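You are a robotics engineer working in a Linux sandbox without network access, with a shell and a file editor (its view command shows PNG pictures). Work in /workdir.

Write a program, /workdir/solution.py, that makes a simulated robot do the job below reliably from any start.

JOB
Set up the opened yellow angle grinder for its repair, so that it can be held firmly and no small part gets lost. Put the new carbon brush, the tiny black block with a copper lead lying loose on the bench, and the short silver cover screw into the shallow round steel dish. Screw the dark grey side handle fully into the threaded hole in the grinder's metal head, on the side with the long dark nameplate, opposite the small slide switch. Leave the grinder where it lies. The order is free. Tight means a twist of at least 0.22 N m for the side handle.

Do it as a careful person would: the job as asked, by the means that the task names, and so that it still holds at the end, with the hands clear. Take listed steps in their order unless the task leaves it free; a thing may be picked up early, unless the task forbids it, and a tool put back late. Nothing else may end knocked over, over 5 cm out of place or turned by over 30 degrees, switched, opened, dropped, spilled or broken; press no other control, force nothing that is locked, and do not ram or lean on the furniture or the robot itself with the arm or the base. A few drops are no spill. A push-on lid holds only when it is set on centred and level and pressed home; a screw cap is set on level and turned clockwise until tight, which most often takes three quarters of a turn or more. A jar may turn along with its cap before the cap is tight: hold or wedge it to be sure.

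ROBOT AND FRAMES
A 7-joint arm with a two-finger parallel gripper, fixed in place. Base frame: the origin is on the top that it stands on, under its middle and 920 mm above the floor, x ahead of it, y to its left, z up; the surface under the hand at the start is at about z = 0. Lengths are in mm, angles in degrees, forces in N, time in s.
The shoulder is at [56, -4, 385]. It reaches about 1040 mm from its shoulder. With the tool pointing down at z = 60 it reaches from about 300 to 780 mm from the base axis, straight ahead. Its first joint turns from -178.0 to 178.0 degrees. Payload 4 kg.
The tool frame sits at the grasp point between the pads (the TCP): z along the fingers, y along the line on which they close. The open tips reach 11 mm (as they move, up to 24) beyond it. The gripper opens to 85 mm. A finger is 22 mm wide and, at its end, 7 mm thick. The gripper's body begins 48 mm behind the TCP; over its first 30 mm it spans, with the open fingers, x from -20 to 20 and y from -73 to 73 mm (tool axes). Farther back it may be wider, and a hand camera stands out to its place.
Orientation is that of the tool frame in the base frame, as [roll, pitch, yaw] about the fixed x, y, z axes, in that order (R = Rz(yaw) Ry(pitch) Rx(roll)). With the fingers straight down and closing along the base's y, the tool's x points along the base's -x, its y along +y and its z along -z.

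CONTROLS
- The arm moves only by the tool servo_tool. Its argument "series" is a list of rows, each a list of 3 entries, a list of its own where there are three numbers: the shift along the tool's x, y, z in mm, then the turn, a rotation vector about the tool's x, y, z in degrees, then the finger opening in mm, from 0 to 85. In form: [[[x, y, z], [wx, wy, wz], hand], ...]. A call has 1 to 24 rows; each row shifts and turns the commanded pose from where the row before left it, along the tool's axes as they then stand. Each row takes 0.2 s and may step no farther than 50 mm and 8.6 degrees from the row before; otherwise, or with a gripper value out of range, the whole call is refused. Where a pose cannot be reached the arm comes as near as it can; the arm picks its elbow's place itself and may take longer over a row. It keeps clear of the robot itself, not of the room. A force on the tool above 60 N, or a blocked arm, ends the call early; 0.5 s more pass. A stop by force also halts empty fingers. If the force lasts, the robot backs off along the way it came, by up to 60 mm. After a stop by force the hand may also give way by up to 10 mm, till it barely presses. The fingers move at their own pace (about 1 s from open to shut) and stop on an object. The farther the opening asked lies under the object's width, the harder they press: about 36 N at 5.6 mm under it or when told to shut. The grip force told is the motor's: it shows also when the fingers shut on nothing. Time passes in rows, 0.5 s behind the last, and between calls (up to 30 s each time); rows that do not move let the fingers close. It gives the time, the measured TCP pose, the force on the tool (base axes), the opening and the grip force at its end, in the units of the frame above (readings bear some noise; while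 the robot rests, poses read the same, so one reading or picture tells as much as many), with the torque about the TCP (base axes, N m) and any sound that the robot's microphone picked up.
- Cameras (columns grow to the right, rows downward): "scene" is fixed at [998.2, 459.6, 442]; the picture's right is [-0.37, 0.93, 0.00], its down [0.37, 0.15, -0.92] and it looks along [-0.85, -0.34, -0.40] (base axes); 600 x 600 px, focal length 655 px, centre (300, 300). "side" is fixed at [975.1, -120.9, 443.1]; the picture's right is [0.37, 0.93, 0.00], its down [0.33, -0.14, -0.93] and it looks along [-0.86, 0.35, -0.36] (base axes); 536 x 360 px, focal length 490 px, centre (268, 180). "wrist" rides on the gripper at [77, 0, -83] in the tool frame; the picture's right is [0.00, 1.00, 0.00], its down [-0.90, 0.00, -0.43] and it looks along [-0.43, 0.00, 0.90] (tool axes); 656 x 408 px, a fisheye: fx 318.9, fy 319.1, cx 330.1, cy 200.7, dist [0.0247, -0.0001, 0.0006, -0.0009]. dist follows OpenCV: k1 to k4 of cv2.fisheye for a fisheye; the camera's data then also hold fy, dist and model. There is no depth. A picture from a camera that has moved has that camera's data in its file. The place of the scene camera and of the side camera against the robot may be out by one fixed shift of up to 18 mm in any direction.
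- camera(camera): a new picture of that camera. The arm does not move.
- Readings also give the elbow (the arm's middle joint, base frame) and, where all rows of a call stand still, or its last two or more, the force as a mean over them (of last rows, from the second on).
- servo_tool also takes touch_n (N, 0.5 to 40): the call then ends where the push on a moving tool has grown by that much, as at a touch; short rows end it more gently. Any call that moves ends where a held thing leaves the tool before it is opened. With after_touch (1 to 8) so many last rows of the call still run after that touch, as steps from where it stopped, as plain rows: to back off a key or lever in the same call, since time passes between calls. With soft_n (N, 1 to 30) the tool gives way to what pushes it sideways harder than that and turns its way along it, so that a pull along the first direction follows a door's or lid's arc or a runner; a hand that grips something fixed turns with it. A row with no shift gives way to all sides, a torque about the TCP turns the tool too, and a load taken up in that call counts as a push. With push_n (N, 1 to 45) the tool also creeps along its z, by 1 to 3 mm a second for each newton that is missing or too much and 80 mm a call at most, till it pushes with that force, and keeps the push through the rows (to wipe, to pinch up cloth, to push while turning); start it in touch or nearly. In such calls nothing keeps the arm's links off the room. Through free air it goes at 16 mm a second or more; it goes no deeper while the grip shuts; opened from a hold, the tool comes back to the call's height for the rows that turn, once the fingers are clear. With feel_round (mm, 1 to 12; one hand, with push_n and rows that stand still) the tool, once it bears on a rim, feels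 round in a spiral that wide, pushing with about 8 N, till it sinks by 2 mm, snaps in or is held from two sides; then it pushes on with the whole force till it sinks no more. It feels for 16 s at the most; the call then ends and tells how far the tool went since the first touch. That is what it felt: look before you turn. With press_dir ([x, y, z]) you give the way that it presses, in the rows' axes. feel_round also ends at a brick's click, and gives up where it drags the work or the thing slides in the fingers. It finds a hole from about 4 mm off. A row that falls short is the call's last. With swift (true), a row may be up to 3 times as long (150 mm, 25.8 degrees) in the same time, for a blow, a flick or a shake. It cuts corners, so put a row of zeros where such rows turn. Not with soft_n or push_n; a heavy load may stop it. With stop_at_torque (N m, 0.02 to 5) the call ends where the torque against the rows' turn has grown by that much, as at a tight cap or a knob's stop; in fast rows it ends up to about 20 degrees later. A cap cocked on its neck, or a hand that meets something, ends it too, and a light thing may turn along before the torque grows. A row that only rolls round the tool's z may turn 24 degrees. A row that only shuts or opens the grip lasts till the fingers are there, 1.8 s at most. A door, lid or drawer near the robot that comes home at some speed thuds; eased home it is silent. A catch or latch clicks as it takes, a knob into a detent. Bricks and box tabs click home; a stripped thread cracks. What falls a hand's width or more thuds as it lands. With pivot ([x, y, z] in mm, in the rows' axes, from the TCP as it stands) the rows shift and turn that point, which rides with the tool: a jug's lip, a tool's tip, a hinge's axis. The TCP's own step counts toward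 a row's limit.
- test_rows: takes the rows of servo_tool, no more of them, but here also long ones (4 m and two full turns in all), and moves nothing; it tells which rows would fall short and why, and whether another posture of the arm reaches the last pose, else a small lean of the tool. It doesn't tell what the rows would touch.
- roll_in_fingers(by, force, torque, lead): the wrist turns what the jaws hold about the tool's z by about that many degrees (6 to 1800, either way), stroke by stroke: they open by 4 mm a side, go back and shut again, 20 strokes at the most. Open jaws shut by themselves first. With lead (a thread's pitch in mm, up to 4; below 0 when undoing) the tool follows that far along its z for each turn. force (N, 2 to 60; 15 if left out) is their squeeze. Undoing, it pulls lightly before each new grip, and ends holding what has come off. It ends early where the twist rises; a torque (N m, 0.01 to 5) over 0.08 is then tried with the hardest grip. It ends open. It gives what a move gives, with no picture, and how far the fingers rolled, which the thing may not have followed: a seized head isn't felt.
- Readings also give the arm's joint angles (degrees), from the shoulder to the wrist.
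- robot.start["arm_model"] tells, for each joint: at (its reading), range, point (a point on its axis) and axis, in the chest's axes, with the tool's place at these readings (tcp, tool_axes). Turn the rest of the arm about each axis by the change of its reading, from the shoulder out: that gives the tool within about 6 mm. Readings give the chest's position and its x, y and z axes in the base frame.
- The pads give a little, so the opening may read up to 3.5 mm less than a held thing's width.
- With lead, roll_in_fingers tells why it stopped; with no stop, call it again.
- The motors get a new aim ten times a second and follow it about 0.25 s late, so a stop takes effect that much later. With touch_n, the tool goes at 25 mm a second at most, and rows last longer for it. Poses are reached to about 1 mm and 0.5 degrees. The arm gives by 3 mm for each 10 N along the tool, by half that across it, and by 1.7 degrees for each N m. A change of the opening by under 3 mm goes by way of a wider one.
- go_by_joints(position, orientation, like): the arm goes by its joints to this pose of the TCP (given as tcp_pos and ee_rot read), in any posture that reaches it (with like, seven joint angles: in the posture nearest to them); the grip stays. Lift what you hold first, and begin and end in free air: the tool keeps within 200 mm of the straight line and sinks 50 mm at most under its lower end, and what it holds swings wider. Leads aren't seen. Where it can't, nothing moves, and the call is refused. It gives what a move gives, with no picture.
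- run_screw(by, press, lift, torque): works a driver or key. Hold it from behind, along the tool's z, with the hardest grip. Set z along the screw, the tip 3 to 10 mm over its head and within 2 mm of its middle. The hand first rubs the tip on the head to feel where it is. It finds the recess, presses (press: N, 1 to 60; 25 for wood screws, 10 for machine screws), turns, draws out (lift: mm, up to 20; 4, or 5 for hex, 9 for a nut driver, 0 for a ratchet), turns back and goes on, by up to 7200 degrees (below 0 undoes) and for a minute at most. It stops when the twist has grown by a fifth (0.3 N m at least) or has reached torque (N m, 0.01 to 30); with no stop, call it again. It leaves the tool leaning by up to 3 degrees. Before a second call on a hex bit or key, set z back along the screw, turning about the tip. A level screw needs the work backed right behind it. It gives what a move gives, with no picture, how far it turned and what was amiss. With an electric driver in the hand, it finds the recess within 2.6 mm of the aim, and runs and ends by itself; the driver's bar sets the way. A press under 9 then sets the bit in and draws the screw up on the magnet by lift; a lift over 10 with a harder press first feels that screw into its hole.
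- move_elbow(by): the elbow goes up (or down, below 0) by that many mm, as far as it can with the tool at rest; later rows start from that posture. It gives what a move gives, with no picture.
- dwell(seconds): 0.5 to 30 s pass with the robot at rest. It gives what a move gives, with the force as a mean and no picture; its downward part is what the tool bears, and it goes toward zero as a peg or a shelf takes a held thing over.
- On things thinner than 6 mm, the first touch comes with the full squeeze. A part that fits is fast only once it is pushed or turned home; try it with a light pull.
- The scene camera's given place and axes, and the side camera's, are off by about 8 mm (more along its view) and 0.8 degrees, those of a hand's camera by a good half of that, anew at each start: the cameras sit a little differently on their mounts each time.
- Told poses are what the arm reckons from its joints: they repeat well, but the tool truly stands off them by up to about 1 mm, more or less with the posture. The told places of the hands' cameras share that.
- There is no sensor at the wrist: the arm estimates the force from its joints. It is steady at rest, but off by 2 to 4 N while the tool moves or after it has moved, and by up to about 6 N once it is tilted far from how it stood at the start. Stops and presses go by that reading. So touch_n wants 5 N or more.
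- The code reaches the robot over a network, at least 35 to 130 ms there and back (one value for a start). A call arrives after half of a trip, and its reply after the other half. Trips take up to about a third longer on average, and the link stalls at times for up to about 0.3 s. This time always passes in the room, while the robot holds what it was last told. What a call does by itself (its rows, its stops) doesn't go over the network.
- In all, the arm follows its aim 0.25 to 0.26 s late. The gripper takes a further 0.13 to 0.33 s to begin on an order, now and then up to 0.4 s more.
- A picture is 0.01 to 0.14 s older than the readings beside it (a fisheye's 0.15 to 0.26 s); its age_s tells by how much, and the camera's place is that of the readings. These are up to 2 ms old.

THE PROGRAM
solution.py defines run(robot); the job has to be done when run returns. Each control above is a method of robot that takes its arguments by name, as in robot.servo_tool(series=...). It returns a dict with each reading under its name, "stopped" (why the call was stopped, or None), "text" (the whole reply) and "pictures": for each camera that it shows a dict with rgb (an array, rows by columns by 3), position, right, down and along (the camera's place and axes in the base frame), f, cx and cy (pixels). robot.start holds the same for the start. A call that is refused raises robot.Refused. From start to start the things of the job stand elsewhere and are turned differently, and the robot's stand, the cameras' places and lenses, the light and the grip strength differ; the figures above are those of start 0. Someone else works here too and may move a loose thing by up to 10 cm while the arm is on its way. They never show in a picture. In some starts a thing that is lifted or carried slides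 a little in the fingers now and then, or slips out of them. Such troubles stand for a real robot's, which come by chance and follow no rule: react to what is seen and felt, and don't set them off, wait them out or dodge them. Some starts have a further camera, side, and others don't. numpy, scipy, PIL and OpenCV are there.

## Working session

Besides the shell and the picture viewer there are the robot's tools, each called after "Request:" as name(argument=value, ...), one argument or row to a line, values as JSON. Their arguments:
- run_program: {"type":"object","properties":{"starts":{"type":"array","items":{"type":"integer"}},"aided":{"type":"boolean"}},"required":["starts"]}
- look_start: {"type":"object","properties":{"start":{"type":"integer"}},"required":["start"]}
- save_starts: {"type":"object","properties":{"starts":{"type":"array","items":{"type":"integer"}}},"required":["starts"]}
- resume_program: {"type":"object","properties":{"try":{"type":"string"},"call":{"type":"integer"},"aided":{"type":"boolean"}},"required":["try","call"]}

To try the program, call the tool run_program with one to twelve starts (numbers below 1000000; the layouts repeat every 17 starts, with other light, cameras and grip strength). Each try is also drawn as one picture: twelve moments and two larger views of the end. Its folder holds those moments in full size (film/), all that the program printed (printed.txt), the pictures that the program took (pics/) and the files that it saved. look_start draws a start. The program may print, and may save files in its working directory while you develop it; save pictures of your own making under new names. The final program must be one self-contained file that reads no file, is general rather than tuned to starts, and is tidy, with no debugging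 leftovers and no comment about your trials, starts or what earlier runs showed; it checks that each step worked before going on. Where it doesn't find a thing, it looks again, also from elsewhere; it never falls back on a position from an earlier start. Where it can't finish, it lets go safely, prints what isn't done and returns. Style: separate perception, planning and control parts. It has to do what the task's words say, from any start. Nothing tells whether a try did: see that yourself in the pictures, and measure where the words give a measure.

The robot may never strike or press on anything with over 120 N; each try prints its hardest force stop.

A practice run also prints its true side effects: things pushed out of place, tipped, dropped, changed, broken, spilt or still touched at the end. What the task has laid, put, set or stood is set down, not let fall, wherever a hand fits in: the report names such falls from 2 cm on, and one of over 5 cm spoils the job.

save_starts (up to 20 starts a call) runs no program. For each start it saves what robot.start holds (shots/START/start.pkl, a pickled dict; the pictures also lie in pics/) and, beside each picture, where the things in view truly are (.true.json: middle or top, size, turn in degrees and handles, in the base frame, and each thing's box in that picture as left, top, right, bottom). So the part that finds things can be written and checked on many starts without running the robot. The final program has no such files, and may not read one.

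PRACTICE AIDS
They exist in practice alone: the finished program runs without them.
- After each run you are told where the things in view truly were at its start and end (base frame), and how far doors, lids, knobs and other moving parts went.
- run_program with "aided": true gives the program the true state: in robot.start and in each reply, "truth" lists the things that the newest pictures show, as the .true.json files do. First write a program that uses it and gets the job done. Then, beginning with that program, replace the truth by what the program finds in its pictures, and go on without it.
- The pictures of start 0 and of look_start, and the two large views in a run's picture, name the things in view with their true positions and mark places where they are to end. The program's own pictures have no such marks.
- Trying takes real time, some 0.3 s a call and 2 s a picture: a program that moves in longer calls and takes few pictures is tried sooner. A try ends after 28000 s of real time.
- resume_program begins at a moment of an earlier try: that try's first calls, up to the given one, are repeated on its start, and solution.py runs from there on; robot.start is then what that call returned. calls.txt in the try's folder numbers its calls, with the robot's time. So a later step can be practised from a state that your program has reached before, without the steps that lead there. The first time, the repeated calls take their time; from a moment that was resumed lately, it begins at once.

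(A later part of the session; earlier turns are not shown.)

View /workdir/dev/m.png

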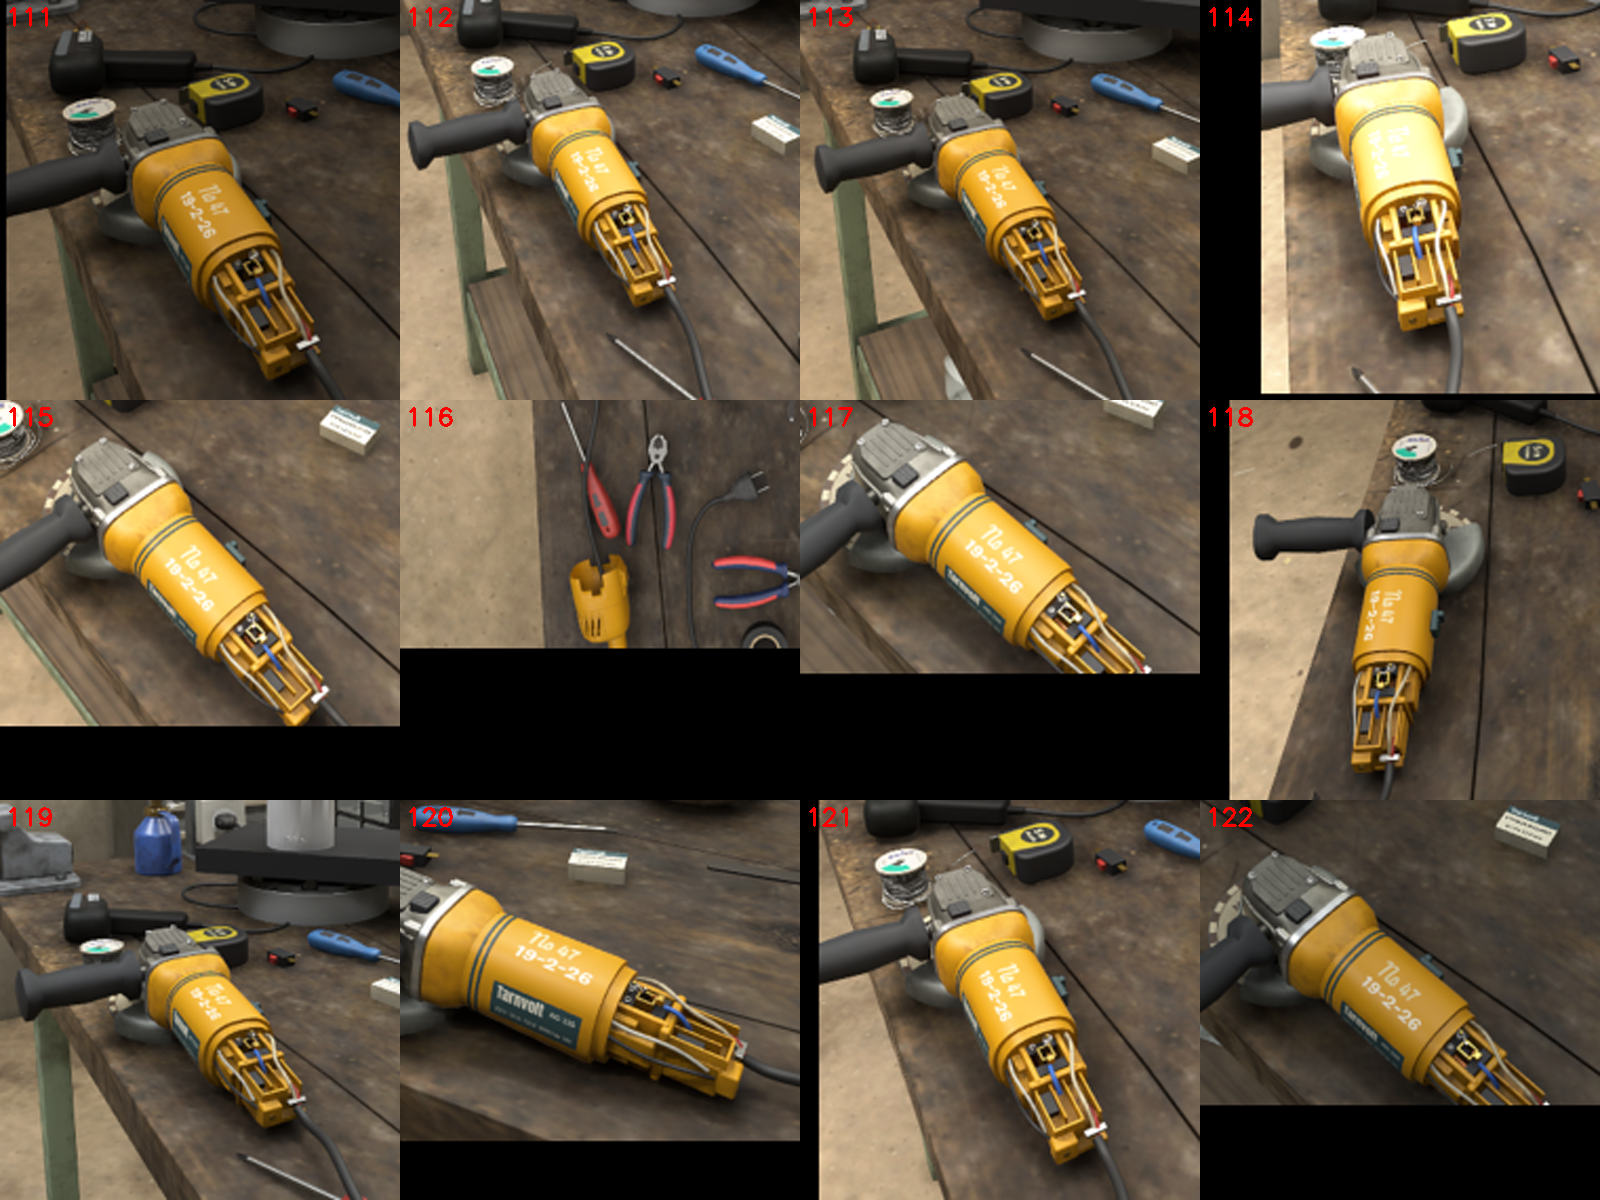

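View /workdir/dev/m2.png

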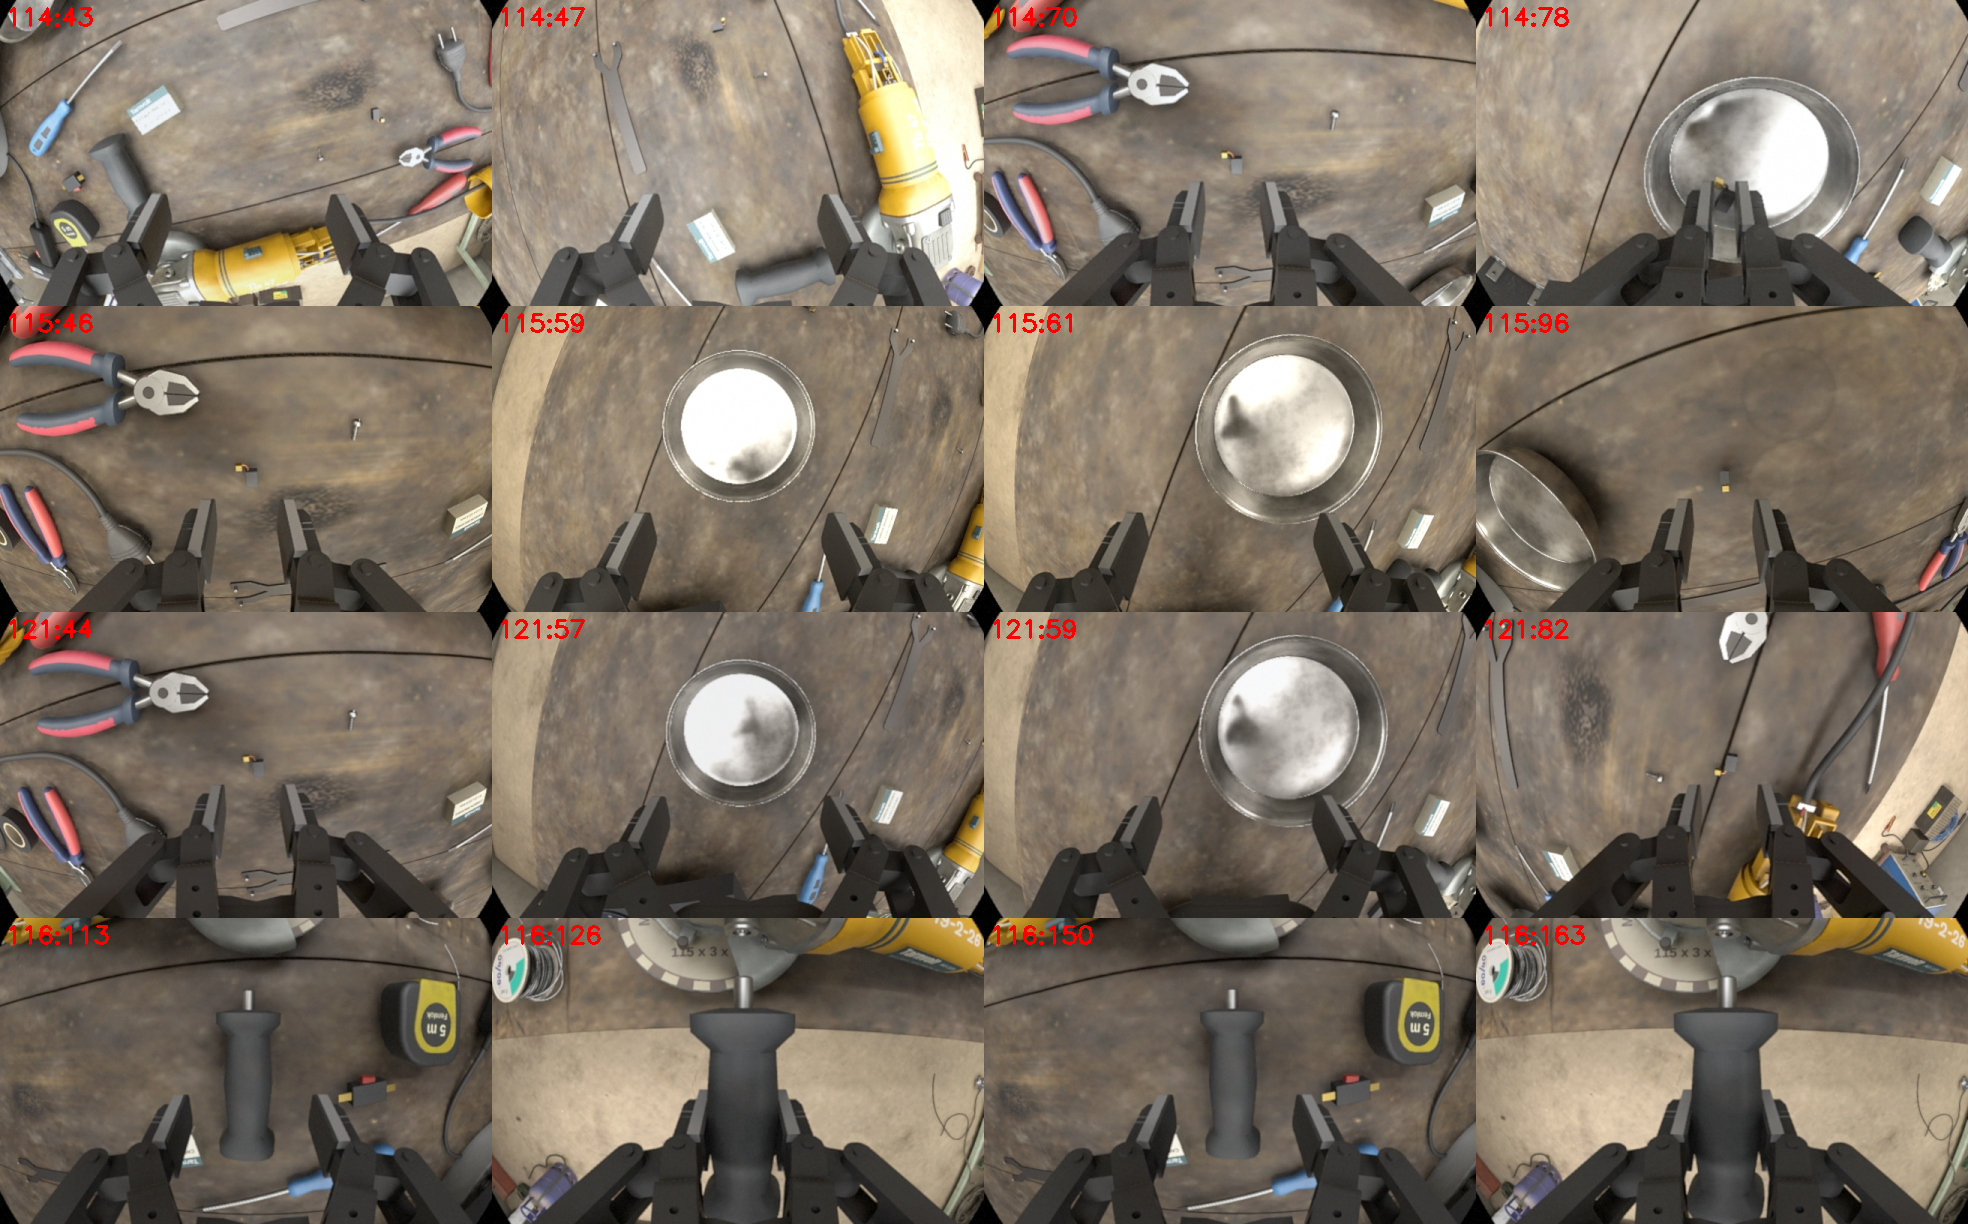

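```bash
cd /workdir && rm -f dev/m.png && cat > dev/endsheet3.py <<'E'
import cv2,glob,numpy as np
def cell(f,t):
    im=cv2.resize(cv2.imread(f),(492,306),interpolation=cv2.INTER_AREA)
    im=(255*(im/255.)**.75).astype(np.uint8)
    cv2.putText(im,t,(5,25),0,.8,(0,0,255),2);return im
def row(s,ns): return np.hstack([cell(f'runs/021_start{s}/pics/{n:03d}_wrist.png',f'{s}:{n}') for n in ns])
fs=sorted(glob.glob('runs/021_start120/film/*.png'))[-4:]
cv2.imwrite('dev/m.png',np.vstack([np.hstack([cell(f,'120 '+f.split('_')[-1]) for f in fs]),row(111,[129,149,180,184]),row(122,[131,150,180,184])]))
E
python3 dev/endsheet3.py; for s in 111 122; do echo == $s; sed -n 96,150p runs/021_start$s/calls.txt | awk '{printf "%s:%s ", $1,substr($4,1,3)}'; echo; done; cat runs/021_start*/printed.txt | sort | uniq -c; for s in runs/021_start*; do cmp $s/solution.py solution.py; done; grep -n "open(\|imwrite\|pickle\|truth\|DEBUG" solution.py; sed -n 1,15p solution.py
```

```text
== 111
96:ser 97:ser 98:ser 99:ser 100:cam 101:ser 102:cam 103:ser 104:cam 105:ser 106:ser 107:ser 108:ser 109:ser 110:ser 111:ser 112:ser 113:ser 114:ser 115:ser 116:ser 117:ser 118:ser 119:cam 120:ser 121:cam 122:ser 123:cam 124:ser 125:ser 126:ser 127:ser 128:ser 129:ser 130:ser 131:ser 132:ser 133:ser 134:ser 135:ser 136:ser 137:ser 138:ser 139:tes 140:tes 141:ser 142:ser 143:ser 144:ser 145:ser 146:ser 147:ser 148:ser 149:ser 150:ser 
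== 122
96:ser 97:ser 98:ser 99:ser 100:ser 101:cam 102:ser 103:cam 104:ser 105:cam 106:ser 107:ser 108:ser 109:ser 110:ser 111:ser 112:ser 113:ser 114:ser 115:ser 116:ser 117:ser 118:cam 119:ser 120:cam 121:ser 122:cam 123:ser 124:ser 125:ser 126:ser 127:ser 128:ser 129:ser 130:ser 131:ser 132:ser 133:ser 134:ser 135:ser 136:ser 137:ser 138:tes 139:tes 140:ser 141:ser 142:ser 143:ser 144:ser 145:ser 146:ser 147:ser 148:ser 149:ser 150:cam 
     12 Done: putting the carbon brush into the dish.
     12 Done: putting the cover screw into the dish.
     12 Done: screwing in the side handle.
      1 The handle ran in 2.6 turns and took 0.71 N m.
      1 The handle ran in 2.7 turns and took 0.52 N m.
      1 The handle ran in 2.7 turns and took 0.53 N m.
      1 The handle ran in 2.7 turns and took 0.55 N m.
      2 The handle ran in 2.7 turns and took 0.58 N m.
      1 The handle ran in 2.7 turns and took 0.59 N m.
      1 The handle ran in 2.7 turns and took 0.61 N m.
      1 The handle ran in 2.7 turns and took 0.63 N m.
      1 The handle ran in 2.7 turns and took 0.65 N m.
      1 The handle ran in 2.7 turns and took 0.72 N m.
      1 The handle ran in 2.7 turns and took 0.77 N m.
"""Set up the angle grinder for its repair.

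The carbon brush and the cover screw go into the steel dish, and the side
handle is screwed into the grinder's head. Lengths are in mm, angles in degrees.
"""
from contextlib import suppress
from dataclasses import dataclass
from itertools import chain, combinations, product

import cv2
import numpy as np
from scipy import ndimage
from scipy.optimize import least_squares
from scipy.spatial.transform import Rotation
```

View /workdir/dev/m.png

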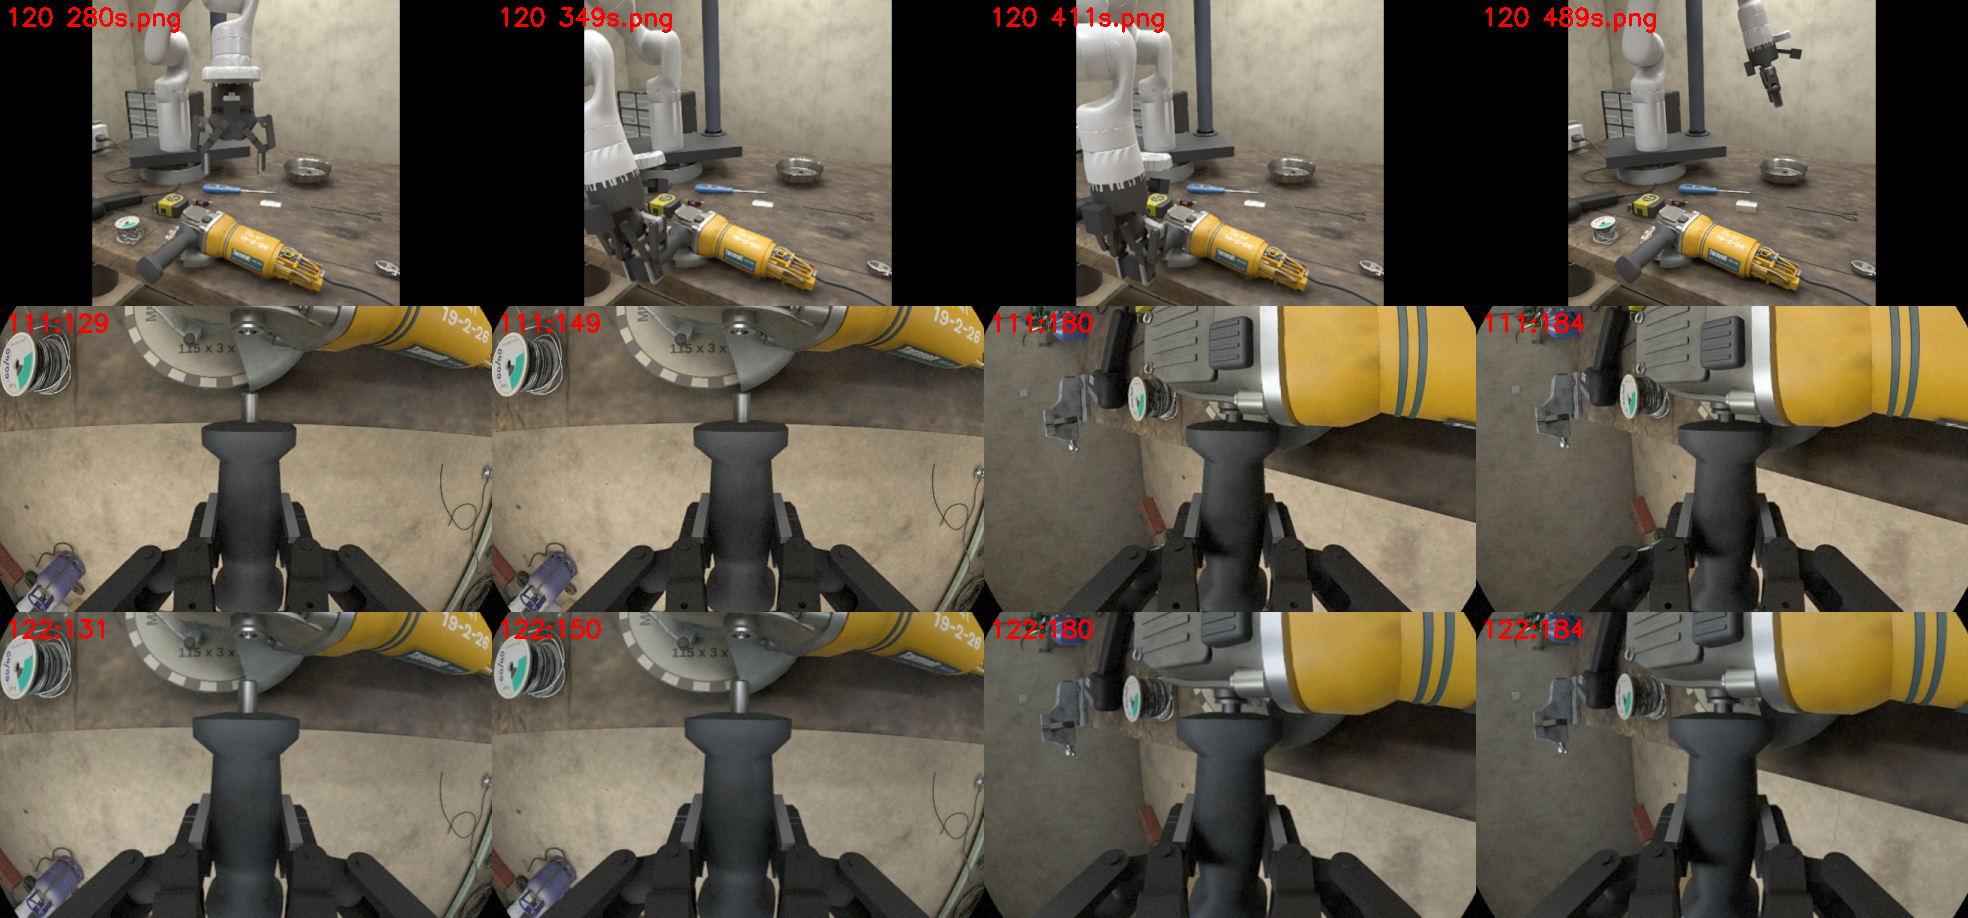

